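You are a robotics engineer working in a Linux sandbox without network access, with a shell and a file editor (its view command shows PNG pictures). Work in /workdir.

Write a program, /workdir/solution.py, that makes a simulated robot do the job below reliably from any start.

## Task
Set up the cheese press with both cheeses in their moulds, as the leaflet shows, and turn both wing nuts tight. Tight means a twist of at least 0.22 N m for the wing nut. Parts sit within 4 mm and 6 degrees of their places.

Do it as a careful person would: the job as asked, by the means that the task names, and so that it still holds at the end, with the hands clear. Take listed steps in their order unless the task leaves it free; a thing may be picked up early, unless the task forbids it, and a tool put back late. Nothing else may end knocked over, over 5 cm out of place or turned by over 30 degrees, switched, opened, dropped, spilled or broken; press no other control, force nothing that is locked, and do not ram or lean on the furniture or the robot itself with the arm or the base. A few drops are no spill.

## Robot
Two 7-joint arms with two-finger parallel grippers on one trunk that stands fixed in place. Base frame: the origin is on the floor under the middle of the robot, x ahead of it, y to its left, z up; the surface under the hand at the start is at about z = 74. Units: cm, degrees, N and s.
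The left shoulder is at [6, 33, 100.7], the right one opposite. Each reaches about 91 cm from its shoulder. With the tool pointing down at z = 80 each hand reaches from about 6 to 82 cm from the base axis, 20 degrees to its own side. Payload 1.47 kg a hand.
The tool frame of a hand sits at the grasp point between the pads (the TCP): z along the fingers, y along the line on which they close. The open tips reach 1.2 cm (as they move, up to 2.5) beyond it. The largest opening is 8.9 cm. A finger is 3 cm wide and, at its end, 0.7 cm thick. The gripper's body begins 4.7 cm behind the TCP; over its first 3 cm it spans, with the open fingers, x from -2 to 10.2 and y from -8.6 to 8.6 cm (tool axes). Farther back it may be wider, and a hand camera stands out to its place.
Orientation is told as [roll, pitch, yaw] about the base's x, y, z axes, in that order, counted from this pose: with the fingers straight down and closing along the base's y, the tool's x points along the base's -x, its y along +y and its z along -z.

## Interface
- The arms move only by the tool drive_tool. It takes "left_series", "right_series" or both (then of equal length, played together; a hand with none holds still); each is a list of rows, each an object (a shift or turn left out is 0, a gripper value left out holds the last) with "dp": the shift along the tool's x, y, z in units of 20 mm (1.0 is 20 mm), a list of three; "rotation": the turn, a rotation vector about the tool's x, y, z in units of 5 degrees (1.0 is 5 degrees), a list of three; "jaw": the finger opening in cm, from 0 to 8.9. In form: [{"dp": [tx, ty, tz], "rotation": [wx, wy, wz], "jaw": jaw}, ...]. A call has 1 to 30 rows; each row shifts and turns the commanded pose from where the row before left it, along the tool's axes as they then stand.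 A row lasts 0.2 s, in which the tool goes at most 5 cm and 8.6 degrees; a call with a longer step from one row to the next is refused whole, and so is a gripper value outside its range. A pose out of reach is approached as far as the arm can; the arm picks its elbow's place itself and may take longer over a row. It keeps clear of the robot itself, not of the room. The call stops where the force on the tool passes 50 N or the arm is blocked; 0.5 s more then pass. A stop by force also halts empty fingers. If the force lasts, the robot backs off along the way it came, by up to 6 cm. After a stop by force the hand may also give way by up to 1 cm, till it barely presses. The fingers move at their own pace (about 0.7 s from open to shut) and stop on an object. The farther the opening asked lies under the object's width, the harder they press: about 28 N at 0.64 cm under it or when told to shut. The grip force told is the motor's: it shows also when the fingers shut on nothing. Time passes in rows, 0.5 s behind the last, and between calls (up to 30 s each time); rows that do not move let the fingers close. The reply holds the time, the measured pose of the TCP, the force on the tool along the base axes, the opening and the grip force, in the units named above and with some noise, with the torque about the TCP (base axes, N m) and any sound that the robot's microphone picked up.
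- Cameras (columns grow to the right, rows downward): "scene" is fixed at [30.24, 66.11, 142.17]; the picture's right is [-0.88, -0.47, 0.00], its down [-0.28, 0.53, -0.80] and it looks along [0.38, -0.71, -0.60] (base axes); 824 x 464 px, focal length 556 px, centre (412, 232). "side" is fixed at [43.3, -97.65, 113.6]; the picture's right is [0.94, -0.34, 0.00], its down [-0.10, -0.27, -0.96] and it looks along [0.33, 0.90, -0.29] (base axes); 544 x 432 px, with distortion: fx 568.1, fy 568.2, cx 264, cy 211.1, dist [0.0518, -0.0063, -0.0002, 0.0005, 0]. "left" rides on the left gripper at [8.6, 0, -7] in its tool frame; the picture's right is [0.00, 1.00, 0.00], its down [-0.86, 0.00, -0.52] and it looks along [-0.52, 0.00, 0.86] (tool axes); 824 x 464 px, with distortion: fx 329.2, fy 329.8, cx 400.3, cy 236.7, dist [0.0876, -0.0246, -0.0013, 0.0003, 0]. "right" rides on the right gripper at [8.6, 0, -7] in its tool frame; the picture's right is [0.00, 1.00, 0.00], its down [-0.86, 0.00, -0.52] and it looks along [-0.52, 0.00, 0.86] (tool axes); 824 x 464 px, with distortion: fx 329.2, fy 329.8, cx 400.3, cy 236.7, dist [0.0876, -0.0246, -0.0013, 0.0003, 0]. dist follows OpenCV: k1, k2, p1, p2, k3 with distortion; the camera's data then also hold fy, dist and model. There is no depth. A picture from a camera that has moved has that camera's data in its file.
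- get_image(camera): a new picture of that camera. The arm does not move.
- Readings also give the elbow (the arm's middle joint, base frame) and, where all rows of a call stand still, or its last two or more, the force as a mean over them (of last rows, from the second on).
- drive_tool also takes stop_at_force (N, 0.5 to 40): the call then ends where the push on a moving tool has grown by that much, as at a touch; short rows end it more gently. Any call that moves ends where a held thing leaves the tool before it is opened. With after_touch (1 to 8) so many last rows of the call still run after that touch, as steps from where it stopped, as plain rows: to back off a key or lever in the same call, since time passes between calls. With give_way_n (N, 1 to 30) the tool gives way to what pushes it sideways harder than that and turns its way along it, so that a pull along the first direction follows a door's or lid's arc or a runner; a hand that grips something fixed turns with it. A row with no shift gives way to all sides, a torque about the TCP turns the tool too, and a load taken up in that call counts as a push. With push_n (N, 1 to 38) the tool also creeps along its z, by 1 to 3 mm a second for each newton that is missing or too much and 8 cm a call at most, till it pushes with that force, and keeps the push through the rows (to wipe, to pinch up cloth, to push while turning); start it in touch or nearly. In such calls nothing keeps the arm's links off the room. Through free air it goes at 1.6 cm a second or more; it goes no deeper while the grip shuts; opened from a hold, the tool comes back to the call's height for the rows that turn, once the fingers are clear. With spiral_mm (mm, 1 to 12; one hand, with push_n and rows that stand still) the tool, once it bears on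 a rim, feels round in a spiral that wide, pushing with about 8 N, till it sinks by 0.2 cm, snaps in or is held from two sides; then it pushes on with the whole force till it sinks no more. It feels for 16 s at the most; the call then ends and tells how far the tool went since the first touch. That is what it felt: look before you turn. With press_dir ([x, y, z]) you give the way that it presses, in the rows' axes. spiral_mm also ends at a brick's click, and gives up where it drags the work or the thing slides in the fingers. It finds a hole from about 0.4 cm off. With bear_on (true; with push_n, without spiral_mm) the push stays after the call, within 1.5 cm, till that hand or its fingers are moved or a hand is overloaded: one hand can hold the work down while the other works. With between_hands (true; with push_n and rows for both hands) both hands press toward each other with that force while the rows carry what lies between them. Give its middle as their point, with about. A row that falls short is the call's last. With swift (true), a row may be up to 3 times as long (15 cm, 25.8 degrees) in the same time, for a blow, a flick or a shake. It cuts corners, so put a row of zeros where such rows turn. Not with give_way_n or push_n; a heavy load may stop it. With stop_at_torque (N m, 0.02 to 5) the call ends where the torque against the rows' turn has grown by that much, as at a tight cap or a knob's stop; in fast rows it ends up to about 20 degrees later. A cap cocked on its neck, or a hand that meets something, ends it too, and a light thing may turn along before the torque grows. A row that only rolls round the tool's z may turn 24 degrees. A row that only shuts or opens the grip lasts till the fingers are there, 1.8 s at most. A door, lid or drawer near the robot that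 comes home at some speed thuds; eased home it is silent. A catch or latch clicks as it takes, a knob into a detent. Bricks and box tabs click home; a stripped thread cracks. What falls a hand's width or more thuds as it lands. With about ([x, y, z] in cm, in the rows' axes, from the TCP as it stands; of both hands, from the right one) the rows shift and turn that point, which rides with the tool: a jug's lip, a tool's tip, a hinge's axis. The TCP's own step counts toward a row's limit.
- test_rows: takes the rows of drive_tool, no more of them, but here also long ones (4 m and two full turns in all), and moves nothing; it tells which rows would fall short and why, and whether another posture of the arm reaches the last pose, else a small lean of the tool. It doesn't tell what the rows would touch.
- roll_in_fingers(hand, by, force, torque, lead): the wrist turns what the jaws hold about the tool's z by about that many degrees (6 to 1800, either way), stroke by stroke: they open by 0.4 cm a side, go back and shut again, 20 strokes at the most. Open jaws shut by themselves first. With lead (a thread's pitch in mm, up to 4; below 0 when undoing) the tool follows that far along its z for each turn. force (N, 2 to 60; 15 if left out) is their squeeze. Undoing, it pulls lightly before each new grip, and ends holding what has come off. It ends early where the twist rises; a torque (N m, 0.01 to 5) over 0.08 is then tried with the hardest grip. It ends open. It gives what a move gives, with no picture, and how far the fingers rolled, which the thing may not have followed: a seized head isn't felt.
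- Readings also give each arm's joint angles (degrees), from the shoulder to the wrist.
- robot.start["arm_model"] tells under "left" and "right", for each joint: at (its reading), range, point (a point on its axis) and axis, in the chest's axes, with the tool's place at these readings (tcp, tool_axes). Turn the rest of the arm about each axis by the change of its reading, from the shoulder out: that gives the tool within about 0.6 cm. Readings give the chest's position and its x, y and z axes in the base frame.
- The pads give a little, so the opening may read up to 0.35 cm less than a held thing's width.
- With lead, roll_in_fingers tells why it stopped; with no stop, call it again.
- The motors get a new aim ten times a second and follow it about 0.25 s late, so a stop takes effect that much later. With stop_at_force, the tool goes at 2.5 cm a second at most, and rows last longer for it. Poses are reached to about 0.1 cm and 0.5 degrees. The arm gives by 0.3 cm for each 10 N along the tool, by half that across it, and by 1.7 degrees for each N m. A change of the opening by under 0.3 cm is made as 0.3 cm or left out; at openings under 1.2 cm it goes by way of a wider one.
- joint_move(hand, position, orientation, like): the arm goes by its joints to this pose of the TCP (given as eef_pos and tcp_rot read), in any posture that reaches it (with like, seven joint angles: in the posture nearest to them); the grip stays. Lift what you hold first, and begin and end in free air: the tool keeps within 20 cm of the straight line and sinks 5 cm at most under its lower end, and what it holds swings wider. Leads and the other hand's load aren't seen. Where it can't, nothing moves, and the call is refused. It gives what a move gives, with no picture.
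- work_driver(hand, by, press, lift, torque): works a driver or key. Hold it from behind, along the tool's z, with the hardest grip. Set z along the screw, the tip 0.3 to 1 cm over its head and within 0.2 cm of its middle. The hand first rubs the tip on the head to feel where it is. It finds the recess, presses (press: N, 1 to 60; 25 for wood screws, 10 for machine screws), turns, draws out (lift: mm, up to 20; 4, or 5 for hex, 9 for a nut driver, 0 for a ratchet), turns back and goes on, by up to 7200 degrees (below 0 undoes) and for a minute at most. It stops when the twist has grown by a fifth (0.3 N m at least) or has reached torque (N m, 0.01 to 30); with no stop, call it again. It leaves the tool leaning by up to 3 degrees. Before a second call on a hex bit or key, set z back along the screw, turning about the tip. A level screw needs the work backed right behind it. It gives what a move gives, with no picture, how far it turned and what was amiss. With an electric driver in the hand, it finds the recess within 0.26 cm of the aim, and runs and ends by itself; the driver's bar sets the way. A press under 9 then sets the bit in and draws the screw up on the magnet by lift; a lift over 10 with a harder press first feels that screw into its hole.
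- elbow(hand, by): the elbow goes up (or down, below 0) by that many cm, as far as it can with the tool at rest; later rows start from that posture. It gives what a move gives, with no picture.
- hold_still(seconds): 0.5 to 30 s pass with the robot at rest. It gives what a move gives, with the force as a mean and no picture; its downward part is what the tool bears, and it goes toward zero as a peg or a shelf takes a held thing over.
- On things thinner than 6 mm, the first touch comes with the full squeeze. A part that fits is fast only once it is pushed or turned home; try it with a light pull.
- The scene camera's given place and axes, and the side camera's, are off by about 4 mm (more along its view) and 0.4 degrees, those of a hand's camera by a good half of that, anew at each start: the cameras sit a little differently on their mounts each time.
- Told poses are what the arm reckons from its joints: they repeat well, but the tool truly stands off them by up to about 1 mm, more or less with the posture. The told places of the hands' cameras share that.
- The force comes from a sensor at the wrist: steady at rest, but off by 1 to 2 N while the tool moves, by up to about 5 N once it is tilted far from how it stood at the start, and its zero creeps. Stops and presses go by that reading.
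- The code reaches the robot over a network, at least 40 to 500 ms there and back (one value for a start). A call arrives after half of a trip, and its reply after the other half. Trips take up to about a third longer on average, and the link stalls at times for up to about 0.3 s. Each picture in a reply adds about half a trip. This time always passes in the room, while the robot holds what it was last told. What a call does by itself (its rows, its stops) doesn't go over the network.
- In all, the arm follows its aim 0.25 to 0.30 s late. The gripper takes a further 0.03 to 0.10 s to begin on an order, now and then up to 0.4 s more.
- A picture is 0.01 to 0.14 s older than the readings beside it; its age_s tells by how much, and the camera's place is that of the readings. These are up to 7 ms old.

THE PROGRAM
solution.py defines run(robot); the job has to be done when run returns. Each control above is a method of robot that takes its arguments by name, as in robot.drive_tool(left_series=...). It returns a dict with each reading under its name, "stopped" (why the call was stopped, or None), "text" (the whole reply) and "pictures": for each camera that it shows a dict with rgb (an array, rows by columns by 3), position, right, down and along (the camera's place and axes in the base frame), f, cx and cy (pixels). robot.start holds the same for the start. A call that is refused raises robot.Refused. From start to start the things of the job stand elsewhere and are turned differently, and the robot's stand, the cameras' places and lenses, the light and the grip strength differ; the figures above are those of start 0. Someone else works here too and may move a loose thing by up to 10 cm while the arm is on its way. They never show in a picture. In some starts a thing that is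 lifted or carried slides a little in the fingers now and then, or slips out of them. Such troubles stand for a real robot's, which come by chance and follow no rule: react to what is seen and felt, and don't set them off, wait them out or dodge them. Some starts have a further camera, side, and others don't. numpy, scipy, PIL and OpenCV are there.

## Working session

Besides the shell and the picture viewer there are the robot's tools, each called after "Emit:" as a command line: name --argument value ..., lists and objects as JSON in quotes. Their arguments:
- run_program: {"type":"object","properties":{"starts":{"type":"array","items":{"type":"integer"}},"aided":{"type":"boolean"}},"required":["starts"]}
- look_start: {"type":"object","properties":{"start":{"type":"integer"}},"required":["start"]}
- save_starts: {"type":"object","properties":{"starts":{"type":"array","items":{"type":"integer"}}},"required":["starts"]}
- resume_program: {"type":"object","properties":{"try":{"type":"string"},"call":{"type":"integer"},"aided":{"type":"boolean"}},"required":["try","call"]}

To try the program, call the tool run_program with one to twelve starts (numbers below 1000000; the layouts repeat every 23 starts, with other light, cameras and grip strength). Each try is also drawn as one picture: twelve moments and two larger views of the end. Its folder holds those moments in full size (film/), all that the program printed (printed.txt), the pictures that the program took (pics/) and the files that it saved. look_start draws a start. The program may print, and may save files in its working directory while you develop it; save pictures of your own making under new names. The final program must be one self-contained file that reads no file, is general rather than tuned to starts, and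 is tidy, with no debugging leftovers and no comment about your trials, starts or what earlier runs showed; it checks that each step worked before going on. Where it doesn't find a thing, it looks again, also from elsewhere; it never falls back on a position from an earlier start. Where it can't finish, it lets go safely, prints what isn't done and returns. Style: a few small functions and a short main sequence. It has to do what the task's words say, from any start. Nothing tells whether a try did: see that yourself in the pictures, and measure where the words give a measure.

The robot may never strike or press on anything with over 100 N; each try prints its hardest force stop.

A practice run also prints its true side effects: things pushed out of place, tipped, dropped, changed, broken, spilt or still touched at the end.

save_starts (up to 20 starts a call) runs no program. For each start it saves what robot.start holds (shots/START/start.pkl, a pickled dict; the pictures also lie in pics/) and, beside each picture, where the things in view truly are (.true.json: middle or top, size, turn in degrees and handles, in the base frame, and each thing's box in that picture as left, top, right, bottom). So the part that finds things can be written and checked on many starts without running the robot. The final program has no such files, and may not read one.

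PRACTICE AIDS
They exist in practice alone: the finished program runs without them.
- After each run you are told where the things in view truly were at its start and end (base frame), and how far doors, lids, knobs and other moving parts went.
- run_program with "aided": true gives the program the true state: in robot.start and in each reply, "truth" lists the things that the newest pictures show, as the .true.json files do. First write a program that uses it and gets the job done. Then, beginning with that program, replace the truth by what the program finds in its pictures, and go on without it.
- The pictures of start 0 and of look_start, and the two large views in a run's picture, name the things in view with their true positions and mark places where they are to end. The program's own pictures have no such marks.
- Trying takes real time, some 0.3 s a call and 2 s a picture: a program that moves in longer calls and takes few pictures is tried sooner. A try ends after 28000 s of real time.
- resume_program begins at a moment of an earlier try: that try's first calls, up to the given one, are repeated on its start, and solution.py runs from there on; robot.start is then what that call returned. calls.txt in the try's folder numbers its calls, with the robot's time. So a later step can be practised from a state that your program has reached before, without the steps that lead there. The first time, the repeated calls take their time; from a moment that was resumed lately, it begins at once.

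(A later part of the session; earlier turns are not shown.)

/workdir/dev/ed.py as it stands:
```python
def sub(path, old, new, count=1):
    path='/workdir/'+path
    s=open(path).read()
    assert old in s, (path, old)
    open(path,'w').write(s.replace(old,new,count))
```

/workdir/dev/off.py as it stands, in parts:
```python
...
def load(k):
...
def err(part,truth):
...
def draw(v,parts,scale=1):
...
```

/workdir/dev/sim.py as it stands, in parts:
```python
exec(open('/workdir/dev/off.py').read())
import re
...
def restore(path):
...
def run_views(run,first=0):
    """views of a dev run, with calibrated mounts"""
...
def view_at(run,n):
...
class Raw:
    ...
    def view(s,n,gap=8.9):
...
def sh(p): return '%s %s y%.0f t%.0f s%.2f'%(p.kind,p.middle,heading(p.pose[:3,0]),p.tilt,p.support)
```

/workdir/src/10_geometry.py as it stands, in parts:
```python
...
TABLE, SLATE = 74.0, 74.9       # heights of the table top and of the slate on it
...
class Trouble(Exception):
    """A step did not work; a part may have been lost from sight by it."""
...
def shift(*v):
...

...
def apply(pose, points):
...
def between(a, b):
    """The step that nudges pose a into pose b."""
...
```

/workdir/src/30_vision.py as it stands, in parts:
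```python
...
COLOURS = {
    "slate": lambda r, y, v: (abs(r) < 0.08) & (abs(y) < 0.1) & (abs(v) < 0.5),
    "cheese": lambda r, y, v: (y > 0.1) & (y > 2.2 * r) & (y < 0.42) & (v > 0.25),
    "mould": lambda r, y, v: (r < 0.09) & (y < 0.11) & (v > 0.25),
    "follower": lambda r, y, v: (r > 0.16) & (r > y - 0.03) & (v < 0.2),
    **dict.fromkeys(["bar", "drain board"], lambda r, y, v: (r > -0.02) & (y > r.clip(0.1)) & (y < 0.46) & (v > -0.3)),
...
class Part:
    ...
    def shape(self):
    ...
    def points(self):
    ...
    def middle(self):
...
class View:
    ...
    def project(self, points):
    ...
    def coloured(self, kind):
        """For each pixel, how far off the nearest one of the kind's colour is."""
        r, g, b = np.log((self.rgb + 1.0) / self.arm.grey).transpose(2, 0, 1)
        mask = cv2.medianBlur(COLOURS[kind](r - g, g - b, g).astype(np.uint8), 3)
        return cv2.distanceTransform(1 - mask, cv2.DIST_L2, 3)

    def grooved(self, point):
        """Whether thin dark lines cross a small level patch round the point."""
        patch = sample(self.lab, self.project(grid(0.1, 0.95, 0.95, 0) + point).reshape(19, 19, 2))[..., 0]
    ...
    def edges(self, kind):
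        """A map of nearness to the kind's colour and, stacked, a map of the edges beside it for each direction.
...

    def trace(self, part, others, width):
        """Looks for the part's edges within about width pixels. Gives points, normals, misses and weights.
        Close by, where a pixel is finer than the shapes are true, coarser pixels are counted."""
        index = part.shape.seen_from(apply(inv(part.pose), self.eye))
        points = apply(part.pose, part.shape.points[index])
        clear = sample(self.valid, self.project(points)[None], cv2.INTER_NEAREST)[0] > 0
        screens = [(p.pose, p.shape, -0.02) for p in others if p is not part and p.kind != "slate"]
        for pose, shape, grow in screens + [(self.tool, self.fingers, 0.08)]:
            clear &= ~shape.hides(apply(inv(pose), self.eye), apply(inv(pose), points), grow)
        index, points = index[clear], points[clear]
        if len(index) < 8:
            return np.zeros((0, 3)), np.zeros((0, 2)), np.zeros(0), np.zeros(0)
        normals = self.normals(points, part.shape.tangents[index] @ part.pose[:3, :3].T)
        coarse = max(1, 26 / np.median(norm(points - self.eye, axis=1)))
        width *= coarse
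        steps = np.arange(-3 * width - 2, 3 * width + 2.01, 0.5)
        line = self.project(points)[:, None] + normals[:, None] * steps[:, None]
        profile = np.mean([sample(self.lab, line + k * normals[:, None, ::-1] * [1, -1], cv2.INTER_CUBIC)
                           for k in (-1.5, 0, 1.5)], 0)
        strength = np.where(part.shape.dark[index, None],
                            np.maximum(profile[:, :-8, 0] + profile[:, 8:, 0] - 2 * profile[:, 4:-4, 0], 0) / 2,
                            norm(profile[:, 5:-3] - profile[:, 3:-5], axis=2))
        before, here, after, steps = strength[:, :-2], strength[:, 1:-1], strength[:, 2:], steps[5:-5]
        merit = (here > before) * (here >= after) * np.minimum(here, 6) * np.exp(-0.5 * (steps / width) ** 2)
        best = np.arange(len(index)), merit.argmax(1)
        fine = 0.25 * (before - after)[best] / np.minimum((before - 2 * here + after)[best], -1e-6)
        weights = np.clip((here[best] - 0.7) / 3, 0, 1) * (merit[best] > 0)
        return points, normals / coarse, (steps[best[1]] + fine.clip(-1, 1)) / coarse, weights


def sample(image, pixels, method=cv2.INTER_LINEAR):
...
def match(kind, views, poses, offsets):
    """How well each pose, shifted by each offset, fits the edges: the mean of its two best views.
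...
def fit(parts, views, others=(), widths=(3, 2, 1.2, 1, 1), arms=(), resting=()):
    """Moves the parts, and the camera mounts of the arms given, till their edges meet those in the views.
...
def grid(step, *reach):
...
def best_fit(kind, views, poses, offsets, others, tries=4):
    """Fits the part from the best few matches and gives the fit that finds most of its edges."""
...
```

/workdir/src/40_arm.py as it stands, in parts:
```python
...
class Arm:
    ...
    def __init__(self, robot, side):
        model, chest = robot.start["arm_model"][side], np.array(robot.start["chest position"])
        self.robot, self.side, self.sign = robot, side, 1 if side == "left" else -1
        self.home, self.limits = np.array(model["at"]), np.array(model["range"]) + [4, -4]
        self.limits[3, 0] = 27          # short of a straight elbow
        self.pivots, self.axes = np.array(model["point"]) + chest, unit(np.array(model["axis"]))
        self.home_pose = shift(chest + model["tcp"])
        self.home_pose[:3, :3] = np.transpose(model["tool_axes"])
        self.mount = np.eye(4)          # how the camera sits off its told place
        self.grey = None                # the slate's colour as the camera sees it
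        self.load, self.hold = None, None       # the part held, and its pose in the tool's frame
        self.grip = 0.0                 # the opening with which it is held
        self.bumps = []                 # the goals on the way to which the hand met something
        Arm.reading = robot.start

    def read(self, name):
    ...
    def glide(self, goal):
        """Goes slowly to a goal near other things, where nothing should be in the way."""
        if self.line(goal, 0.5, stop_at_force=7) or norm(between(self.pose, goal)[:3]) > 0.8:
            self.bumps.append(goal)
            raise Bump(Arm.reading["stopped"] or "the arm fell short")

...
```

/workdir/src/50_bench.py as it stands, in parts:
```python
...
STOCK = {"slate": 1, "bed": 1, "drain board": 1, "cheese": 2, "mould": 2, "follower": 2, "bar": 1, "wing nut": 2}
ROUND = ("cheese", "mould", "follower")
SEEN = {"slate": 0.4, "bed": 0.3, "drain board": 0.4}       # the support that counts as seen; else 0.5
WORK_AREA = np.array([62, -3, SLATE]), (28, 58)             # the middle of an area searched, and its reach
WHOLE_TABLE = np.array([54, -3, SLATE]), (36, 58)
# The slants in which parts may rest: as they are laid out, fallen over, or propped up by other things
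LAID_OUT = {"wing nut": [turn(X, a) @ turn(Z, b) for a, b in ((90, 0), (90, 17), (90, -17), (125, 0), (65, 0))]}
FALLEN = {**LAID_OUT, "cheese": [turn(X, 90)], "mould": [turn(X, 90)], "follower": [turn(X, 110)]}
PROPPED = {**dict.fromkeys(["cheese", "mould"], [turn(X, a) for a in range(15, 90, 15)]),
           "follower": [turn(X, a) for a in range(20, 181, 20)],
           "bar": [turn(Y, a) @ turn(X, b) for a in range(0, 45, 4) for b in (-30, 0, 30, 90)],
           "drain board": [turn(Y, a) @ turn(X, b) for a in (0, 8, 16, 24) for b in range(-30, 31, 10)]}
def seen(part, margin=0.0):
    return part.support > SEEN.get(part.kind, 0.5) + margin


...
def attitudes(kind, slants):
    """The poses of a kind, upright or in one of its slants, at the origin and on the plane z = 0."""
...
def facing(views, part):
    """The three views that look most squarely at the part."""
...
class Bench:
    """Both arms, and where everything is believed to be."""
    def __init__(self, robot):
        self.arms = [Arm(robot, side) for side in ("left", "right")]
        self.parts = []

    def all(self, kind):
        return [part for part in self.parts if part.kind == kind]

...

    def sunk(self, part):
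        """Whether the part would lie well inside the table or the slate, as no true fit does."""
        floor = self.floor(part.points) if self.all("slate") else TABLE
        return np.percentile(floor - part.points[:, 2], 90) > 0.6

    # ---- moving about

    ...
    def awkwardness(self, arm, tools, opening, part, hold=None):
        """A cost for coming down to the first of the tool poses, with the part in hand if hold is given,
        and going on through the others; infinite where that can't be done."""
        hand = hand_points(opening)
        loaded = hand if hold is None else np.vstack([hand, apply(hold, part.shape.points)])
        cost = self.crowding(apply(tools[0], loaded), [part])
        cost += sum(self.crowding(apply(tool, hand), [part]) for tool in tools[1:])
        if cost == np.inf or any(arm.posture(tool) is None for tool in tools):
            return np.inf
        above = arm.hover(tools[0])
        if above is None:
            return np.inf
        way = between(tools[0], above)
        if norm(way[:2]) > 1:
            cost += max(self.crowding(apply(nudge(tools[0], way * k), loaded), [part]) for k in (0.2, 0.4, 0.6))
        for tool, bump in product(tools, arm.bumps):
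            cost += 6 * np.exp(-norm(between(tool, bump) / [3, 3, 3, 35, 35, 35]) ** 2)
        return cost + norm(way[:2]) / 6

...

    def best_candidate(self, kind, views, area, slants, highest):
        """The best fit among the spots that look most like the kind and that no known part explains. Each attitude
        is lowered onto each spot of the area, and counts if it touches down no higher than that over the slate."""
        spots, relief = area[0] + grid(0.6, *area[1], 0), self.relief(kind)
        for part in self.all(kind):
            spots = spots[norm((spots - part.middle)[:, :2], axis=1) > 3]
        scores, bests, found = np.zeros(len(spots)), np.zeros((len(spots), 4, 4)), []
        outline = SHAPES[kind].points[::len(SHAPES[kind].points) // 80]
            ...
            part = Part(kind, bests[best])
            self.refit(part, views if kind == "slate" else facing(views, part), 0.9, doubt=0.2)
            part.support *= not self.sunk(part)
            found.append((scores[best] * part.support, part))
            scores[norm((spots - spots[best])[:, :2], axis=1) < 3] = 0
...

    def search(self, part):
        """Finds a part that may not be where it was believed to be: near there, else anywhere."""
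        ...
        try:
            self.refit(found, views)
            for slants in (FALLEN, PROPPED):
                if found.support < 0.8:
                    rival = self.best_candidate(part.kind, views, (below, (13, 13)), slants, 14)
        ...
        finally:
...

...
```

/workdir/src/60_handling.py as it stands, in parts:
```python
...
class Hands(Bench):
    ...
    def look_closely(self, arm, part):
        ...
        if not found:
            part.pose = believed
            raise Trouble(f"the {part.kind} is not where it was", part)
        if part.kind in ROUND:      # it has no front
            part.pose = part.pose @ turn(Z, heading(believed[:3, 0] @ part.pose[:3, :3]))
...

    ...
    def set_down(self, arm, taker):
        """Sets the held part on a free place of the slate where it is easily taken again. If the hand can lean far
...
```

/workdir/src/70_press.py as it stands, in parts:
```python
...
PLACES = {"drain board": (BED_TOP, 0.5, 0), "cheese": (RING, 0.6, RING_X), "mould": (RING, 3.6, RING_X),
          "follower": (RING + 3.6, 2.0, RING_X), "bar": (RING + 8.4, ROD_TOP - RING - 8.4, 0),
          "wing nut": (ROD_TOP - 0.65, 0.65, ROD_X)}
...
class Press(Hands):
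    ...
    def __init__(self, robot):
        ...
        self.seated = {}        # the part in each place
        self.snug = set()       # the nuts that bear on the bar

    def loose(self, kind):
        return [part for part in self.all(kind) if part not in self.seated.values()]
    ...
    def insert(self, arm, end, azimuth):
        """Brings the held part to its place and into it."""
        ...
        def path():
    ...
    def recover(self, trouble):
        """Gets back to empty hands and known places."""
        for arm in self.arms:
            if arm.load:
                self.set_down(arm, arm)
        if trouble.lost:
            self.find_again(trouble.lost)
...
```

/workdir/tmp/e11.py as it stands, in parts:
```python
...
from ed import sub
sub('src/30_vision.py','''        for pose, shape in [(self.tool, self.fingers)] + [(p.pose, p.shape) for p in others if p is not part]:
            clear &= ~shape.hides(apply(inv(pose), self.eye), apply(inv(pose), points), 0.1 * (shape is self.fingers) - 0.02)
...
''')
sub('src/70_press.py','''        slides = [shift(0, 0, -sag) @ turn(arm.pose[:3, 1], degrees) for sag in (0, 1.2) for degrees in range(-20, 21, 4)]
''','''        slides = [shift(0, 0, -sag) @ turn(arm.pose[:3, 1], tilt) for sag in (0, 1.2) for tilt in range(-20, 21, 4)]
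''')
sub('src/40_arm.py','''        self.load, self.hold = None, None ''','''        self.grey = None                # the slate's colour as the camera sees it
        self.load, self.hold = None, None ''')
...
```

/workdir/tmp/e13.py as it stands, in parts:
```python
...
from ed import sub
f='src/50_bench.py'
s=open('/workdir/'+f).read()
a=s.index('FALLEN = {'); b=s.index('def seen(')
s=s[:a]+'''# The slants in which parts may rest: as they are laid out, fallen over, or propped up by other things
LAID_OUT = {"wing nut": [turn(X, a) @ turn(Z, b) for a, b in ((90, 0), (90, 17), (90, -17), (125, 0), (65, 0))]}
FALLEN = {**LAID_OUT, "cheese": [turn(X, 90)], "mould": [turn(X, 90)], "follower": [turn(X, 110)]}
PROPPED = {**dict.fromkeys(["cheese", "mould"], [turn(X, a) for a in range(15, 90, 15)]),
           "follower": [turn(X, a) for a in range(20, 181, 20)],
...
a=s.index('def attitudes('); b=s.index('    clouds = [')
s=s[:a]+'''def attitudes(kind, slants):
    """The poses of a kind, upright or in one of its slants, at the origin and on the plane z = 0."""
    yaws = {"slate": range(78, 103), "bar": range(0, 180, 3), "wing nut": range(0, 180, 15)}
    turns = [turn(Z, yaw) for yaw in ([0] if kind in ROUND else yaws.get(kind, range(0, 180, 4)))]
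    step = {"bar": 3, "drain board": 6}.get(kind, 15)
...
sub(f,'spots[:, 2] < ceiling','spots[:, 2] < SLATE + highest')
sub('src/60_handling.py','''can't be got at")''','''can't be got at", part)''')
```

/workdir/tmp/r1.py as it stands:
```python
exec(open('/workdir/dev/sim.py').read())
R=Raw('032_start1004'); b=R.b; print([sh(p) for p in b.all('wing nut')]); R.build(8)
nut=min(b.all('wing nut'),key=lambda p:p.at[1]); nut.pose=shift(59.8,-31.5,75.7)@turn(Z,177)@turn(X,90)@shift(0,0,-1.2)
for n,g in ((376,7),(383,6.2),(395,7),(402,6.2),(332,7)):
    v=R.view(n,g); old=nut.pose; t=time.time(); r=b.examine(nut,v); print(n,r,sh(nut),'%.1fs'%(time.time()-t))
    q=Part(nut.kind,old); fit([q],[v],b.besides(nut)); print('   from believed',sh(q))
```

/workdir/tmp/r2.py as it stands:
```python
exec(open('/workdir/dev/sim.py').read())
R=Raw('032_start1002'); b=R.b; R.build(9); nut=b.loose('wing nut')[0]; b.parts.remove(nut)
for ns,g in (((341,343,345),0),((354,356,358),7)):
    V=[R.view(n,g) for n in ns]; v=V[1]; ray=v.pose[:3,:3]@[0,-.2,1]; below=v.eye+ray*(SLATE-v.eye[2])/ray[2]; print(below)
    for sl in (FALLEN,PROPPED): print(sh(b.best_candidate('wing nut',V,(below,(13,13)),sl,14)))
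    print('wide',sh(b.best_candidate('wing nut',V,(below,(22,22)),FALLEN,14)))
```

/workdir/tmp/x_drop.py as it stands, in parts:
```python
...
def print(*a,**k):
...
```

```bash
cd /workdir; grep -H "candidate wing nut" runs/02[4-9]*/log.txt runs/03*/log.txt | awk -F: '{split($2,a," "); if (a[1]>=30) print}' | sed -E 's/runs.//; s/.log.txt//; s/ +/ /g; s/candidate wing nut//; s/yaw.*tilt/T/' | cut -c1-130
```

```text
024_start35: 323 664  [38.72 19.28 74. ] y160.1 t0.0 s0.82 err [ 0.02 -0.02 0. ] T 0
024_start6: 389 794  [56.88 16.83 76.47] y110.7 t125.0 s0.54 err [ 0. -0.12 0.09] T 120
024_start6: 441 890  [38.95 9.17 74.91] y-28.9 t90.0 s0.49 err [ 0.37 -0.08 0.11] T 120
024_start6: 458 917  [38.43 9.2 75.57] y-15.6 t125.0 s0.81 err [0.16 0.06 0.09] T 120
027_start102: 225 459  [ 52.68 -11.18 75.81] y-101.1 t90.0 s0.76 err [-0.1 0.05 0.01] T 90
027_start102: 265 542  [45.76 -3.17 74.9 ] y153.7 t0.0 s0.78 err [-0.14 0.03 0. ] T 0
027_start103: 262 569  [ 56.03 -32.09 74.9 ] y-4.2 t0.0 s0.80 err [-0.07 0.01 0. ] T 0
027_start103: 312 667  [36.71 -5.31 74. ] y51.9 t0.0 s0.86 err [-0.09 -0.01 0. ] T 0
027_start108: 305 684  [ 46.53 -30.88 74.91] y-94.5 t90.0 s0.83 err [ 0.04 -0.18 0.01] T 90
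027_start108: 356 786  [ 60.69 -35.05 75.81] y-77.6 t90.0 s0.86 err [ 0.02 -0.1 0.01] T 90
027_start109: 274 590  [46.07 -3.84 74.9 ] y19.1 t0.0 s0.81 err [-0.03 -0.04 0. ] T 0
028_start110: 248 534  [ 52.22 -16.16 74.9 ] y82.0 t0.0 s0.92 err [0.02 0.04 0. ] T 0
028_start110: 325 680  [65.1 49.53 75.57] y134.9 t125.0 s0.70 err [-0.1 -0.08 0.09] T 120
028_start115: 238 510  [ 52.61 -20.21 74.9 ] y132.8 t0.0 s0.88 err [ 0.21 -0.01 0. ] T 0
028_start115: 317 677  [52.02 5.53 74.9 ] y31.6 t0.0 s0.90 err [0.02 0.03 0. ] T 0
028_start116: 34 106  [ 43.21 -15.79 75.57] y-72.1 t125.0 s0.72 err [-0.02 0.01 -0.11] T 131
028_start127: 33 104  [42.35 20.97 74.91] y10.8 t90.0 s0.74 err [ 0.07 -0.01 0.01] T 90
028_start127: 266 625  [46.69 -4.09 74.9 ] y-11.3 t0.0 s0.90 err [-0.11 -0.09 0. ] T 0
028_start127: 343 810  [46.71 2.59 74.9 ] y25.7 t0.0 s0.86 err [ 0.01 -0.11 0. ] T 0
029_start1: 34 103  [ 43.16 -15.88 75.57] y-72.4 t125.0 s0.62 err [-0.08 -0.08 -0.11] T 131
030_start1: 438 980  [50.52 -8.21 75.8 ] y101.8 t90.0 s0.55 err [0.09 0.03 0.1 ] T 120
030_start1: 438 980  [51.36 -8.16 74.9 ] y120.9 t0.0 s0.42 err [-0.24 -0.16 0.4 ] T 120
030_start1: 560 1239  [58.41 6.98 78.41] y92.9 t65.0 s0.36 err [ -4.51 18.13 -11.58] T 0
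030_start1: 560 1239  [60.31 6.4 78.32] y118.5 t11.0 s0.47 err [ -3.63 17.28 -11. ] T 0
030_start1: 577 1274  [67.49 -5.75 77.86] y97.3 t8.2 s0.54 err [ 3.42 5.19 -11.45] T 0
030_start1: 583 1291  [60.74 6.69 77.84] y85.4 t16.4 s0.56 err [ -3.44 18.08 -11.51] T 0
030_start1: 583 1291  [60.74 6.69 77.84] y85.4 t16.4 s0.56 err [ -3.44 18.08 -11.51] T 0
030_start1: 589 1307  [67.78 7.01 76.94] y100.1 t8.3 s0.59 err [ 3.64 18.22 -12.37] T 0
030_start1: 589 1307  [67.78 7.01 76.94] y100.1 t8.3 s0.59 err [ 3.64 18.22 -12.37] T 0
030_start1: 595 1322  [60.36 7.67 77.92] y81.5 t2.9 s0.55 err [ -3.58 18.78 -11.38] T 0
030_start1: 595 1322  [60.36 7.67 77.92] y81.5 t2.9 s0.55 err [ -3.58 18.78 -11.38] T 0
030_start1: 601 1338  [67.63 7.08 76.94] y98.7 t4.3 s0.50 err [ 3.63 18.27 -12.36] T 0
030_start1: 601 1338  [67.63 7.08 76.94] y98.7 t4.3 s0.50 err [ 3.63 18.27 -12.36] T 0
030_start1: 607 1354  [60.36 6.83 77.5 ] y89.9 t7.1 s0.70 err [ -3.51 18.01 -11.81] T 0
030_start1: 607 1354  [60.36 6.83 77.5 ] y89.9 t7.1 s0.70 err [ -3.51 18.01 -11.81] T 0
030_start1: 620 1382  [58.59 7.66 78.41] y68.7 t65.0 s0.27 err [ -4.4 18.37 -11.58] T 0
030_start1: 620 1382  [60.7 7.47 78.67] y58.7 t4.3 s0.42 err [ -3.23 18.62 -10.63] T 0
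030_start1: 632 1409  [58.58 7.58 78.41] y68.2 t65.0 s0.31 err [ -4.41 18.27 -11.58] T 0
030_start1: 632 1409  [60.4 7.15 78.6 ] y57.0 t0.0 s0.38 err [ -3.6 18.25 -10.7 ] T 0
030_start9: 460 958  [58.46 -2.1 78.86] y83.9 t65.0 s0.31 err [18.14 -0.41 4.47] T 90
030_start9: 460 958  [59.55 -4.33 76.12] y93.9 t6.3 s0.59 err [18.01 -2.54 2.41] T 90
030_start9: 473 986  [65.25 0.95 79.06] y86.8 t72.5 s0.78 err [ 2.69 21.49 -11.08] T 0
030_start9: 473 986  [59.4 -4.21 77.32] y93.1 t5.8 s0.44 err [17.95 -2.53 3.61] T 90
030_start9: 486 1013  [67.45 -3.4 78.6 ] y90.5 t0.0 s0.44 err [ 3.75 17.1 -10.7 ] T 0
030_start9: 486 1013  [67.45 -3.4 78.6 ] y90.5 t0.0 s0.44 err [ 3.75 17.1 -10.7 ] T 0
030_start9: 503 1044  [41.68 -0.69 74.9 ] y-8.8 t90.0 s0.61 err [ 0.09 -0.08 -0. ] T 90
030_start9: 564 1182  [47.96 -1.09 74.9 ] y128.8 t0.0 s0.80 err [ 0.06 -0.09 0. ] T 0
030_start9: 564 1182  [47.96 -1.09 74.9 ] y128.8 t0.0 s0.80 err [ 0.06 -0.09 0. ] T 0
031_start212: 223 494  [ 67.17 -25.85 76.46] y52.1 t125.0 s0.76 err [-0.05 -0.05 0.07] T 120
031_start212: 223 494  [ 67.76 -26.31 74.9 ] y56.5 t0.0 s0.49 err [-0.24 0.09 0.4 ] T 120
031_start212: 334 720  [54.86 35.21 74.9 ] y47.9 t0.0 s0.84 err [-0.04 -0.09 0. ] T 0
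031_start216: 279 632  [ 56.46 -37.29 74.9 ] y7.7 t0.0 s0.88 err [0.06 0.01 0. ] T 0
031_start221: 347 886  [48.69 -8.55 74.9 ] y40.7 t0.0 s0.84 err [ 0.09 -0.05 0. ] T 0
031_start221: 413 1029  [52.37 2.96 74.9 ] y-3.6 t0.0 s0.84 err [-0.03 -0.04 0. ] T 0
```

```bash
cd /workdir; cat > tmp/e1.py <<'E'
import sys; sys.path.insert(0,'/workdir/dev')
from ed import sub
sub('src/30_vision.py','''        mask = cv2.medianBlur(COLOURS[kind](r - g, g - b, g).astype(np.uint8), 3)
        return cv2.distanceTransform(1 - mask, cv2.DIST_L2, 3)
''','''        mask = cv2.medianBlur(COLOURS[kind](r - g, g - b, g).astype(np.uint8), 3)
        if kind == "wing nut":      # its flat wings may mirror the light
            mask |= (cv2.distanceTransform(1 - mask, cv2.DIST_L2, 3) < 40) & (self.rgb[..., :2].min(2) > 245)
        return cv2.distanceTransform(1 - mask, cv2.DIST_L2, 3)
''')
sub('src/30_vision.py','''    def trace(self, part, others, width):''','''    def tint(self, part):
        """The share of the part's outline that is filled with its colour."""
        inner = [(solid.middle + k * (solid.edges[:, 0] - solid.middle))[np.linspace(0, len(solid.edges) - 1, 40).astype(int)]
                 for solid in part.shape.solids for k in (0.4, 0.8)]
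        return (sample(self.edges(part.kind)[0], self.project(apply(part.pose, np.array(inner)).reshape(-1, 3))[None],
                       cv2.INTER_NEAREST) >= 254).mean()

    def trace(self, part, others, width):''')
E
python3 tmp/e1.py; cat > tmp/s2.py <<'E'
# offline: all candidates of the near searches, with their tint
exec(open('/workdir/dev/sim.py').read())
_refit=Bench.refit; OUT=[]
def refit(s,part,views,*a,**k):
    r=_refit(s,part,views,*a,**k)
    if part.support>0.4 and not s.sunk(part): e=err(part,TR); OUT.append((part.kind,e is not None and norm(e[:3])<1,round(float(part.support),2),sorted(round(float(v.tint(part)),2) for v in views),part.middle.round(1),round(part.tilt)))
    return r
Bench.refit=refit
for run in sys.argv[1:]:
    L=open(f'/workdir/runs/{run}/log.txt').read().split('\n'); recs=pickle.load(open(f'/workdir/runs/{run}/views.pkl','rb')); count=0
    for i,l in enumerate(L):
        m=re.match(r'\s*(\d+)\s+\d+\s+search (wing nut)',l)
        if not m or int(m[1])<30 or count>=6: continue
        n,kind=int(m[1]),m[2]; count+=1
        r=next((re.search(r'^\s*(\d+).*refit \D*\[(.*?)\]',x) for x in L[i:i+12] if ' refit ' in x),None)
        ns=[x['n'] for x in recs if n<x['n']<=int(r[1])]
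        V=[view_at(run,k) for k in ns]; p=V[0][1]; V=[v for v,_ in V]
        for v in V: v.arm=V[0].arm
        at=np.array(r[2].split(),float); TR=tr=list({(t['name'],tuple(t['centre'])):t for v in V for t in v.rec['truth']}.values())
        def off(q): e=err(q,tr); return 99 if e is None else norm(e[:3])
        lost=max(p.loose(kind) or p.all(kind),key=lambda q:(0.6<off(q)<99 or off(q)==99,min(off(q),5))); p.parts.remove(lost); OUT.clear()
        for sl in (FALLEN,PROPPED): p.best_candidate(kind,V,(np.r_[at[:2],SLATE],(13,13)),sl,14)
        for o in OUT: print(run,n,*o[1:],flush=True)
E
export OMP_NUM_THREADS=1; (python3 tmp/s2.py 030_start1 024_start6 031_start212 028_start110 027_start108 > tmp/o1.txt 2>&1 &  python3 tmp/s2.py 030_start9 031_start221 027_start102 027_start103 028_start115 028_start127 031_start216 > tmp/o2.txt 2>&1; wait); cat tmp/o1.txt tmp/o2.txt | sort -k3,3 -k4,4n | uniq | cut -c1-110
```

```text
030_start1 577 False 0.4 [0.0, 0.27, 0.29] [67.3  7.5 79.5] 0
030_start1 589 False 0.4 [0.03, 0.29, 0.33] [67.9 -4.7 79.5] 0
027_start102 218 False 0.41 [0.32, 0.33, 0.36] [60.2 -8.2 78.6] 11
028_start110 241 False 0.41 [0.08, 0.1, 0.15] [60.3 -1.8 79.8] 65
028_start110 319 False 0.41 [0.47, 0.5, 0.54] [66.9 48.8 74.9] 0
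028_start115 231 False 0.41 [0.19, 0.23, 0.29] [ 64.1 -18.6  79.6] 6
028_start115 310 False 0.41 [0.29, 0.31, 0.31] [66.1 -2.7 78. ] 8
030_start1 430 False 0.41 [0.57, 0.59, 0.59] [51.4 -6.8 75.8] 0
030_start1 553 False 0.41 [0.0, 0.0, 0.15] [62.5 11.8 87.8] 11
031_start221 406 False 0.41 [0.2, 0.2, 0.21] [65.8  4.2 78.1] 6
027_start102 258 False 0.42 [0.21, 0.3, 0.35] [59.3  6.8 78.7] 8
027_start108 350 False 0.42 [0.53, 0.53, 0.54] [ 58.9 -33.6  75.8] 0
030_start1 589 False 0.42 [0.07, 0.08, 0.12] [59.7 -6.1 79.2] 90
030_start1 577 False 0.43 [0.03, 0.28, 0.32] [67.9 -4.7 79.5] 0
027_start102 258 False 0.44 [0.07, 0.07, 0.09] [59.4  6.3 79.2] 65
030_start1 577 False 0.44 [0.02, 0.03, 0.03] [60.4 -6.  79.5] 90
030_start1 589 False 0.44 [0.0, 0.25, 0.33] [67.6  7.4 77.8] 18
031_start221 406 False 0.44 [0.09, 0.25, 0.42] [61.8 -9.1 79.5] 4
027_start103 305 False 0.45 [0.28, 0.35, 0.38] [57.3  4.  78.1] 3
030_start9 466 False 0.45 [0.06, 0.21, 0.25] [60.  -4.2 79.6] 8
028_start127 258 False 0.46 [0.07, 0.27, 0.39] [60.1  2.2 79.1] 10
030_start9 454 False 0.46 [0.23, 0.24, 0.31] [59.8 -3.4 79.5] 0
030_start1 430 False 0.47 [0.07, 0.08, 0.09] [59.9  6.2 79.7] 18
030_start1 553 False 0.47 [0.29, 0.39, 0.39] [60.3  6.1 79.5] 0
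030_start9 454 False 0.47 [0.0, 0.03, 0.06] [66.5  0.5 79.6] 125
031_start221 340 False 0.47 [0.24, 0.27, 0.3] [62.4 -7.6 77.6] 16
030_start1 595 False 0.48 [0.05, 0.34, 0.38] [68.1 -4.6 77.5] 2
030_start9 466 False 0.48 [0.03, 0.08, 0.12] [ 60.1 -15.3  77.7] 5
027_start102 218 False 0.49 [0.2, 0.26, 0.27] [59.1 -5.8 79.4] 13
030_start9 454 False 0.49 [0.0, 0.0, 0.03] [66.5 -0.4 79.5] 0
030_start9 466 False 0.49 [0.0, 0.0, 0.0] [65.9  1.2 79.1] 0
031_start221 340 False 0.49 [0.25, 0.25, 0.33] [62.6 -9.9 77.7] 12
027_start102 218 False 0.5 [0.22, 0.29, 0.3] [ 42.3 -10.3  74.9] 17
030_start1 430 False 0.5 [0.09, 0.1, 0.14] [60.4  6.5 79.2] 65
030_start1 583 False 0.5 [0.07, 0.33, 0.36] [68.1 -4.6 77.6] 3
030_start9 479 False 0.5 [0.0, 0.22, 0.29] [60.6 -5.1 79.5] 0
030_start1 595 False 0.51 [0.0, 0.23, 0.41] [67.6  7.2 78.2] 16
030_start9 479 False 0.52 [0.04, 0.23, 0.38] [60.1 -2.9 79.5] 0
030_start1 577 False 0.55 [0.0, 0.05, 0.1] [60.8  6.3 79.8] 13
030_start9 479 False 0.58 [0.0, 0.0, 0.07] [67.  -4.  78.1] 3
030_start1 553 False 0.62 [0.0, 0.07, 0.12] [66.4  9.9 78.8] 0
030_start1 589 False 0.68 [0.0, 0.05, 0.06] [60.5  6.7 78.5] 7
028_start110 319 True 0.41 [0.64, 0.65, 0.66] [65.2 49.7 74.9] 0
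030_start1 430 True 0.47 [0.78, 0.88, 0.9] [51.1 -8.2 75.8] 90
024_start6 435 True 0.48 [0.0, 0.33, 0.4] [38.4  9.  74.9] 0
031_start212 217 True 0.48 [0.81, 0.87, 0.91] [ 67.8 -26.3  75.8] 0
024_start6 382 True 0.54 [0.93, 0.95, 0.96] [57.6 17.1 75.9] 125
028_start110 319 True 0.7 [0.9, 0.97, 0.97] [65.6 50.1 75. ] 125
031_start212 217 True 0.76 [0.94, 0.95, 0.98] [ 67.8 -26.3  75.9] 125
024_start6 435 True 0.79 [0.0, 0.9, 0.9] [38.2  8.4 75. ] 125
030_start9 556 True 0.8 [0.54, 0.69, 0.8] [48.  -1.1 75.8] 0
027_start103 255 True 0.81 [0.58, 0.75, 0.77] [ 56.  -32.1  75.8] 0
027_start102 258 True 0.82 [0.43, 0.53, 0.53] [45.8 -3.2 75.8] 0
027_start108 299 True 0.83 [0.94, 0.99, 1.0] [ 45.7 -30.9  74.8] 94
027_start102 218 True 0.84 [0.8, 0.86, 0.96] [ 51.8 -11.1  76.2] 87
031_start212 327 True 0.84 [0.67, 0.71, 0.76] [54.9 35.2 75.8] 0
031_start221 340 True 0.84 [0.64, 0.67, 0.72] [48.7 -8.6 75.8] 0
031_start221 406 True 0.84 [0.61, 0.74, 0.9] [52.4  3.  75.8] 0
027_start108 350 True 0.85 [0.98, 0.99, 1.0] [ 59.8 -35.2  75.8] 90
028_start127 336 True 0.85 [0.7, 0.82, 0.87] [46.7  2.6 75.8] 0
028_start115 231 True 0.86 [0.51, 0.62, 0.64] [ 52.6 -20.2  75.8] 0
027_start103 305 True 0.87 [0.9, 0.9, 0.95] [36.7 -5.3 74.9] 0
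028_start115 310 True 0.87 [0.84, 0.86, 0.87] [52.   5.5 75.8] 0
028_start127 258 True 0.87 [0.63, 0.65, 0.7] [46.7 -4.1 75.8] 0
031_start216 272 True 0.88 [0.5, 0.64, 0.85] [ 56.5 -37.3  75.8] 0
028_start110 241 True 0.89 [0.67, 0.68, 0.8] [ 52.2 -16.2  75.8] 0
```

```bash
cd /workdir; cat > tmp/s3.py <<'E'
exec(open('/workdir/dev/sim.py').read())
from itertools import islice
import collections
D=collections.defaultdict(list)
for run in sys.argv[1:]:
    run=os.path.basename(run)
    try: V=list(islice(run_views(run),8)); p=restore(sorted(glob.glob(f'/workdir/runs/{run}/ck*.pkl'))[0])
    except Exception as e: print(run,e); continue
    for q in p.parts:
        if q.kind in PLACES: D[q.kind].append((round(max(float(v.tint(q)) for v in facing(V,q)),2),run[4:],round(q.tilt)))
for k,v in D.items(): v.sort(); print(k,len(v),v[:4],'median',v[len(v)//2][0])
E
export OMP_NUM_THREADS=1; (python3 tmp/s3.py runs/024* runs/027* runs/030* > tmp/o1.txt 2>&1 & python3 tmp/s3.py runs/028* runs/031* runs/026* > tmp/o2.txt 2>&1; wait); cat tmp/o1.txt tmp/o2.txt
```

```text
drain board 30 [(1.0, 'start0', 0), (1.0, 'start1', 0), (1.0, 'start100', 0), (1.0, 'start101', 0)] median 1.0
cheese 60 [(0.25, 'start14', 0), (0.31, 'start9', 0), (0.72, 'start14', 0), (0.85, 'start1', 0)] median 1.0
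mould 60 [(0.35, 'start13', 0), (0.36, 'start102', 0), (0.38, 'start9', 0), (0.4, 'start101', 0)] median 0.55
follower 60 [(1.0, 'start0', 0), (1.0, 'start0', 0), (1.0, 'start1', 0), (1.0, 'start1', 0)] median 1.0
bar 30 [(0.74, 'start0', 0), (0.74, 'start23', 0), (1.0, 'start1', 0), (1.0, 'start100', 0)] median 1.0
wing nut 60 [(0.88, 'start21', 90), (0.9, 'start102', 90), (0.9, 'start109', 90), (0.92, 'start23', 90)] median 0.98
drain board 21 [(0.39, 'start37', 0), (1.0, 'start110', 0), (1.0, 'start111', 0), (1.0, 'start112', 0)] median 1.0
cheese 42 [(0.0, 'start37', 0), (0.03, 'start37', 0), (0.95, 'start220', 0), (0.99, 'start114', 0)] median 1.0
mould 42 [(0.11, 'start37', 0), (0.31, 'start116', 0), (0.36, 'start216', 0), (0.39, 'start112', 0)] median 0.54
follower 42 [(0.85, 'start37', 0), (0.94, 'start37', 0), (1.0, 'start110', 0), (1.0, 'start110', 0)] median 1.0
bar 21 [(0.47, 'start37', 0), (0.74, 'start115', 0), (1.0, 'start110', 0), (1.0, 'start111', 0)] median 1.0
wing nut 42 [(0.8, 'start37', 90), (0.84, 'start115', 90), (0.85, 'start37', 90), (0.9, 'start217', 90)] median 0.97
```

```bash
cd /workdir; cat > tmp/e1.py <<'E'
import sys; sys.path.insert(0,'/workdir/dev')
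from ed import sub
sub('src/30_vision.py','''        """The share of the part's outline that is filled with its colour."""
        inner = [(solid.middle + k * (solid.edges[:, 0] - solid.middle))[np.linspace(0, len(solid.edges) - 1, 40).astype(int)]
                 for solid in part.shape.solids for k in (0.4, 0.8)]
        return (sample(self.edges(part.kind)[0], self.project(apply(part.pose, np.array(inner)).reshape(-1, 3))[None],
                       cv2.INTER_NEAREST) >= 254).mean()
''','''        """The share of the part's outline that is filled with its colour."""
        inner = np.array([solid.middle + k * (solid.edges[:, 0] - solid.middle)[np.arange(40) * len(solid.edges) // 40]
                          for solid in part.shape.solids for k in (0.4, 0.8)])
        pixels = self.project(apply(part.pose, inner.reshape(-1, 3)))
        return (sample(self.edges(part.kind)[0], pixels[None], cv2.INTER_NEAREST) >= 254).mean()
''')
sub('src/50_bench.py','''        self.parts = []

    def all(self, kind):''','''        self.parts = []
        self.mirages = []       # parts that a close look did not find as they were believed to be

    def all(self, kind):''')
sub('src/50_bench.py','''    def sunk(self, part):
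        """Whether the part would lie well inside the table or the slate, as no true fit does."""
        floor = self.floor(part.points) if self.all("slate") else TABLE
        return np.percentile(floor - part.points[:, 2], 90) > 0.6

''','')
sub('src/50_bench.py','''    def best_candidate(self, kind,''','''    def vet(self, part, views):
        """Marks a fit down if it lies inside the ground, lacks a nut's brass, or has proved wrong from close by."""
        floor = self.floor(part.points) if self.all("slate") else TABLE
        part.support *= np.percentile(floor - part.points[:, 2], 90) < 0.6
        if part.kind == "wing nut":
            part.support *= min(1, max(view.tint(part) for view in views) / 0.55)
        part.support -= 0.2 * any(m.kind == part.kind and norm(m.middle - part.middle) < 1.5 for m in self.mirages)

    def best_candidate(self, kind,''')
sub('src/50_bench.py','''            self.refit(part, views if kind == "slate" else facing(views, part), 0.9, doubt=0.2)
            part.support *= not self.sunk(part)
''','''            nearest = views if kind == "slate" else facing(views, part)
            self.refit(part, nearest, 0.9, doubt=0.2)
            self.vet(part, nearest)
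''')
sub('src/50_bench.py','''            self.refit(found, views)
''','''            self.refit(found, views)
            self.vet(found, views)
''')
sub('src/60_handling.py','''            part.pose = believed
            raise Trouble(f"the {part.kind} is not where it was", part)''','''            part.pose = believed
            self.mirages.append(Part(part.kind, believed))
            raise Trouble(f"the {part.kind} is not where it was", part)''')
sub('src/40_arm.py','''        self.bumps = []                 # the goals on the way to which the hand met something''','''        self.shunned = []               # the poses at which something went wrong''')
sub('src/40_arm.py','self.bumps.append(goal)','self.shunned.append(goal)')
sub('src/50_bench.py','''        for tool, bump in product(tools, arm.bumps):
            cost += 6 * np.exp(-norm(between(tool, bump) / [3, 3, 3, 35, 35, 35]) ** 2)''','''        for tool, shunned in product(tools, arm.shunned):
            cost += 6 * np.exp(-norm(between(tool, shunned) / [3, 3, 3, 35, 35, 35]) ** 2)''')
sub('src/70_press.py','''        self.snug = set()       # the nuts that bear on the bar
''','''        self.snug = set()       # the nuts that bear on the bar
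        self.troubles = set()   # what has gone wrong so far
''')
sub('src/70_press.py','''        """Gets back to empty hands and known places."""
        for arm in self.arms:
            if arm.load:
                self.set_down(arm, arm)
''','''        """Gets back to empty hands and known places. What has gone wrong twice is next tried from elsewhere."""
        again = str(trouble) in self.troubles
        self.troubles.add(str(trouble))
        for arm in self.arms:
            if again:
                arm.shunned.append(arm.pose)
            if arm.load:
                self.set_down(arm, arm)
''')
E
python3 tmp/e1.py; awk 'length>120' src/*.py; grep -n "sunk\|bumps" src/*.py dev/*.py tmp/s[v1]*.py; export OMP_NUM_THREADS=1; python3 tmp/r1.py & python3 tmp/r2.py; wait
```

```text
['wing nut [47.52 10.36 75.15] y82 t90 s0.76', 'wing nut [ 44.84 -20.49  74.9 ] y-9 t90 s0.80']
376 True wing nut [ 59.89 -31.35  75.87] y177 t119 s0.74 0.5s
   from believed wing nut [ 59.82 -31.33  76.53] y177 t89 s0.39
383 True wing nut [ 59.88 -31.33  75.91] y178 t120 s0.86 0.5s
   from believed wing nut [ 59.88 -31.31  75.87] y177 t120 s0.87
395 True wing nut [ 59.87 -31.33  75.87] y177 t119 s0.74 0.5s
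   from believed wing nut [ 59.87 -31.32  75.65] y177 t119 s0.74
402 True wing nut [ 59.84 -31.28  75.87] y177 t120 s0.88 0.5s
   from believed wing nut [ 59.84 -31.29  75.89] y177 t120 s0.87
332 False wing nut [ 59.84 -31.28  75.87] y177 t120 s0.88 0.3s
   from believed wing nut [ 60.19 -31.47  75.88] y176 t119 s0.07
[65.69 10.42 74.9 ]
wing nut [63.92  7.43 78.58] y-87 t125 s0.10
wing nut [65.3   7.29 77.81] y64 t1 s0.16
wide wing nut [44.19 12.96 74.9 ] y82 t90 s0.83
[68.89  3.58 74.9 ]
wing nut [65.21  7.02 79.5 ] y-90 t90 s0.07
wing nut [65.9   7.49 78.5 ] y60 t4 s0.06
wide wing nut [ 71.76 -12.81  88.21] y-30 t90 s0.17
```

```bash
cd /workdir; cat > tmp/e1.py <<'E'
import sys; sys.path.insert(0,'/workdir/dev')
from ed import sub
sub('src/50_bench.py','''        part.support -= 0.2 * any(m.kind == part.kind and norm(m.middle - part.middle) < 1.5 for m in self.mirages)
''','''        if any(mirage.kind == part.kind and norm(mirage.middle - part.middle) < 1.5 for mirage in self.mirages):
            part.support = min(part.support, SEEN[part.kind] + 0.01)
''')
sub('src/50_bench.py','''SEEN = {"slate": 0.4, "bed": 0.3, "drain board": 0.4}       # the support that counts as seen; else 0.5
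''','''SEEN = {**dict.fromkeys(STOCK, 0.5), "slate": 0.4, "bed": 0.3, "drain board": 0.4}      # the support that is enough
''')
sub('src/50_bench.py','SEEN.get(part.kind, 0.5) + margin','SEEN[part.kind] + margin')
sub('src/50_bench.py','''((90, 0), (90, 17), (90, -17), (125, 0), (65, 0))]}''','''((90, 0), (90, 17), (90, -17), (120, 0), (65, 0))]}''')
E
python3 tmp/e1.py; awk 'length>120' src/*.py; export OMP_NUM_THREADS=1; (python3 tmp/s1.py 030_start1:430,553,577,589 024_start6 031_start212 028_start110 027_start108 > tmp/o1.txt 2>&1 &  python3 tmp/s1.py 030_start9:454,466,479,556 031_start221 027_start102 027_start103 028_start115 028_start127 031_start216 > tmp/o2.txt 2>&1; wait); cat tmp/o1.txt tmp/o2.txt | cut -c1-150
```

```text
030 1 430 wing nut overview [([51.2, 33.6, 75.8], 90), ([51.6, -8.0, 75.7], 120)]
030 1 553 wing nut overview [([32.9, 22.9, 74.8], 120), ([64.0, -11.1, 90.5], 0)]
030 1 577 wing nut overview [([32.9, 22.9, 74.8], 120), ([64.0, -11.1, 90.5], 0)]
030 1 589 wing nut overview [([32.9, 22.9, 74.8], 120), ([64.0, -11.1, 90.5], 0)]
024 6 55 cheese [69.05 33.23 74.9 ] t0 s0.79 err [0.15 0.03 0.   0.   0.  ] 3s
024 6 121 mould [72.37 24.49 77.8 ] t90 s0.73 err [ 0.04 -0.08  0.    0.    0.  ] 6s
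024 6 154 mould [68.88  0.5  78.6 ] t0 s0.76 err [-0.02 -0.1   0.    0.    0.  ] 4s
024 6 284 bar [ 69.41 -26.85  74.9 ] t0 s0.73 err [ 0.01 -0.05  0.    0.16  0.  ] 72s
024 6 382 wing nut overview [([57.8, 17.3, 75.7], 120), ([69.0, -6.1, 90.5], 0)]
024 6 435 wing nut overview [([38.0, 8.2, 74.8], 120), ([69.0, -6.1, 90.5], 0)]
031 212 217 wing nut [ 67.17 -25.83  76.32] t120 s0.78 err [-0.01 -0.07  0.02  0.15  0.  ] 5s
031 212 327 wing nut [54.86 35.21 74.9 ] t0 s0.84 err [-0.04 -0.09  0.   -0.04  0.  ] 2s
028 110 140 follower [ 58.79 -23.52  74.9 ] t0 s0.84 err [0.09 0.08 0.   0.   0.  ] 2s
028 110 241 wing nut [ 52.22 -16.16  74.9 ] t0 s0.89 err [0.02 0.04 0.   0.1  0.  ] 2s
028 110 319 wing nut [65.09 49.54 75.42] t120 s0.71 err [-0.07 -0.03  0.02 -0.35  0.  ] 5s
027 108 151 bed [68.96 -4.43 74.9 ] t0 s0.70 err [-0.04  0.07  0.05  0.02  0.  ] 8s
027 108 208 follower [ 67.54 -23.85  74.9 ] t0 s0.83 err [-0.16 -0.05  0.    0.    0.  ] 1s
027 108 299 wing nut [ 46.53 -30.88  74.9 ] t90 s0.83 err [ 0.04 -0.19 -0.    0.5   0.  ] 2s
027 108 350 wing nut [ 60.69 -35.05  75.8 ] t90 s0.85 err [ 0.02 -0.11 -0.    0.4   0.  ] 2s
030 9 454 wing nut overview [([41.4, -1.8, 74.9], 90), ([63.7, -20.5, 90.5], 0)]
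030 9 466 wing nut overview [([41.4, -1.8, 74.9], 90), ([63.7, -20.5, 90.5], 0)]
030 9 479 wing nut overview [([41.4, -1.8, 74.9], 90), ([63.7, -20.5, 90.5], 0)]
030 9 556 wing nut [47.96 -1.09 74.9 ] t0 s0.80 err [ 0.06 -0.09  0.   -0.18  0.  ] 4s
031 221 125 mould overview [([66.2, -8.0, 81.4], 0), ([72.4, 25.0, 77.8], 90)]
031 221 209 bed [67.16 -3.43 74.9 ] t0 s0.69 err [ 0.06 -0.03  0.05  0.32  0.  ] 8s
031 221 340 wing nut [48.69 -8.55 74.9 ] t0 s0.84 err [ 0.09 -0.05  0.    0.69  0.  ] 2s
031 221 406 wing nut [52.37  2.96 74.9 ] t0 s0.84 err [-0.03 -0.04  0.    0.34  0.  ] 2s
027 102 218 wing nut [ 52.66 -11.24  76.15] t86 s0.84 err [-0.12 -0.04  0.42  0.69 -3.53] 2s
027 102 258 wing nut [45.76 -3.17 74.9 ] t0 s0.82 err [-0.14  0.03  0.   -0.29  0.  ] 2s
027 103 189 bar [ 66.99 -37.62  74.9 ] t0 s0.85 err [-0.11  0.08  0.    0.44  0.  ] 2s
027 103 255 wing nut [ 56.03 -32.09  74.9 ] t0 s0.80 err [-0.07  0.01  0.   -0.19  0.  ] 3s
027 103 305 wing nut [36.71 -5.31 74.  ] t0 s0.86 err [-0.09 -0.01  0.   -0.08  0.  ] 3s
028 115 231 wing nut [ 52.61 -20.2   74.9 ] t0 s0.85 err [ 0.21 -0.    0.   -0.2   0.  ] 2s
028 115 310 wing nut [52.02  5.53 74.9 ] t0 s0.86 err [0.02 0.03 0.   0.65 0.  ] 2s
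028 127 258 wing nut [46.69 -4.09 74.9 ] t0 s0.87 err [-0.11 -0.09  0.   -0.36  0.  ] 2s
028 127 336 wing nut [46.71  2.59 74.9 ] t0 s0.84 err [ 0.01 -0.11  0.   -0.24  0.  ] 2s
031 216 60 cheese [57.55 27.38 74.9 ] t0 s0.96 err [ 0.05 -0.02  0.    0.    0.  ] 0s
031 216 77 cheese [57.56 27.23 74.9 ] t0 s0.95 err [ 0.06 -0.07  0.    0.    0.  ] 0s
031 216 272 wing nut [ 56.46 -37.29  74.9 ] t0 s0.88 err [ 0.06  0.01  0.   -0.26  0.  ] 2s
```

```bash
cd /workdir; cat > tmp/s4.py <<'E'
exec(open('/workdir/dev/sim.py').read())
rows=[]
for run,n in (('030_start1',430),('024_start6',382),('024_start6',435),('028_start110',319)):
    recs=pickle.load(open(f'/workdir/runs/{run}/views.pkl','rb')); ns=[x['n'] for x in recs if n<x['n']][:3]
    V=[view_at(run,k) for k in ns]; p=V[0][1]; V=[v for v,_ in V]
    for v in V: v.arm=V[0].arm
    t=[t for v in V for t in v.rec['truth'] if t['name']=='wing nut' and t['tilt']>110][0]
    p.parts=[q for q in p.parts if q.kind!='wing nut']
    c=np.array(t['centre']); ground=74.9 if c[2]>75.3 else 74
    poses=[shift(*c[:2],ground)@a for a in attitudes('wing nut',FALLEN)]
    t0=time.time(); f=best_fit('wing nut',V,poses,grid(.3,.95,.95,.35),p.parts,8); print(run,n,t['centre'],t['yaw'],sh(f),err(f,[t]),'%.1fs'%(time.time()-t0))
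    for v in V: g=Part(f.kind,f.pose); fit([g],[v],p.parts); print('   ',v.n,sh(g),'range %.0f'%norm(v.eye-c))
    row=[]
    for v in V:
        u=(v.project(c[None])[0]*4).astype(int); im=cv2.copyMakeBorder(draw(v,[f],4),200,200,200,200,0); row.append(im[u[1]+60:u[1]+340,u[0]+20:u[0]+380])
    rows.append(np.hstack(row))
cv2.imwrite('tmp/a.png',np.vstack(rows))
E
OMP_NUM_THREADS=1 python3 tmp/s4.py
```

```text
030_start1 430 [51.6, -8.0, 75.7] 108.0 wing nut [51.32 -8.19 76.21] y107 t122 s0.72 [-0.04 -0.12  0.36 -0.54  1.86] 0.7s
    434 wing nut [51.72 -8.37 74.97] y108 t122 s0.81 range 37
    436 wing nut [51.45 -8.18 75.19] y108 t121 s0.75 range 35
    438 wing nut [51.35 -7.95 75.04] y108 t120 s0.78 range 36
024_start6 382 [57.8, 17.3, 75.7] -69.0 wing nut [57.69 17.09 75.39] y111 t119 s0.67 [ 0.12 -0.12 -0.45 -0.29 -1.39] 0.7s
    385 wing nut [57.86 16.86 74.74] y112 t111 s0.75 range 36
    387 wing nut [57.78 17.12 75.1 ] y111 t120 s0.76 range 35
    389 wing nut [57.64 17.16 75.13] y111 t123 s0.82 range 37
024_start6 435 [38.0, 8.2, 74.8] 164.0 wing nut [38.16  8.32 74.8 ] y-15 t121 s0.82 [ 0.1  -0.12 -0.15  0.68  1.48] 0.7s
    437 wing nut [38.12  8.19 74.51] y-15 t122 s0.80 range 41
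    439 wing nut [38.    8.26 74.48] y-16 t121 s0.81 range 38
    441 wing nut [38.16  8.32 74.8 ] y-15 t121 s0.00 range 36
028_start110 319 [65.9, 50.3, 74.8] 135.0 wing nut [65.56 50.   75.26] y135 t122 s0.74 [-0.17 -0.12  0.3   0.12  2.49] 0.8s
    321 wing nut [66.05 50.03 74.03] y135 t120 s0.72 range 38
    323 wing nut [65.96 50.3  74.06] y135 t120 s0.76 range 38
    325 wing nut [65.85 50.4  74.46] y135 t121 s0.76 range 41
```

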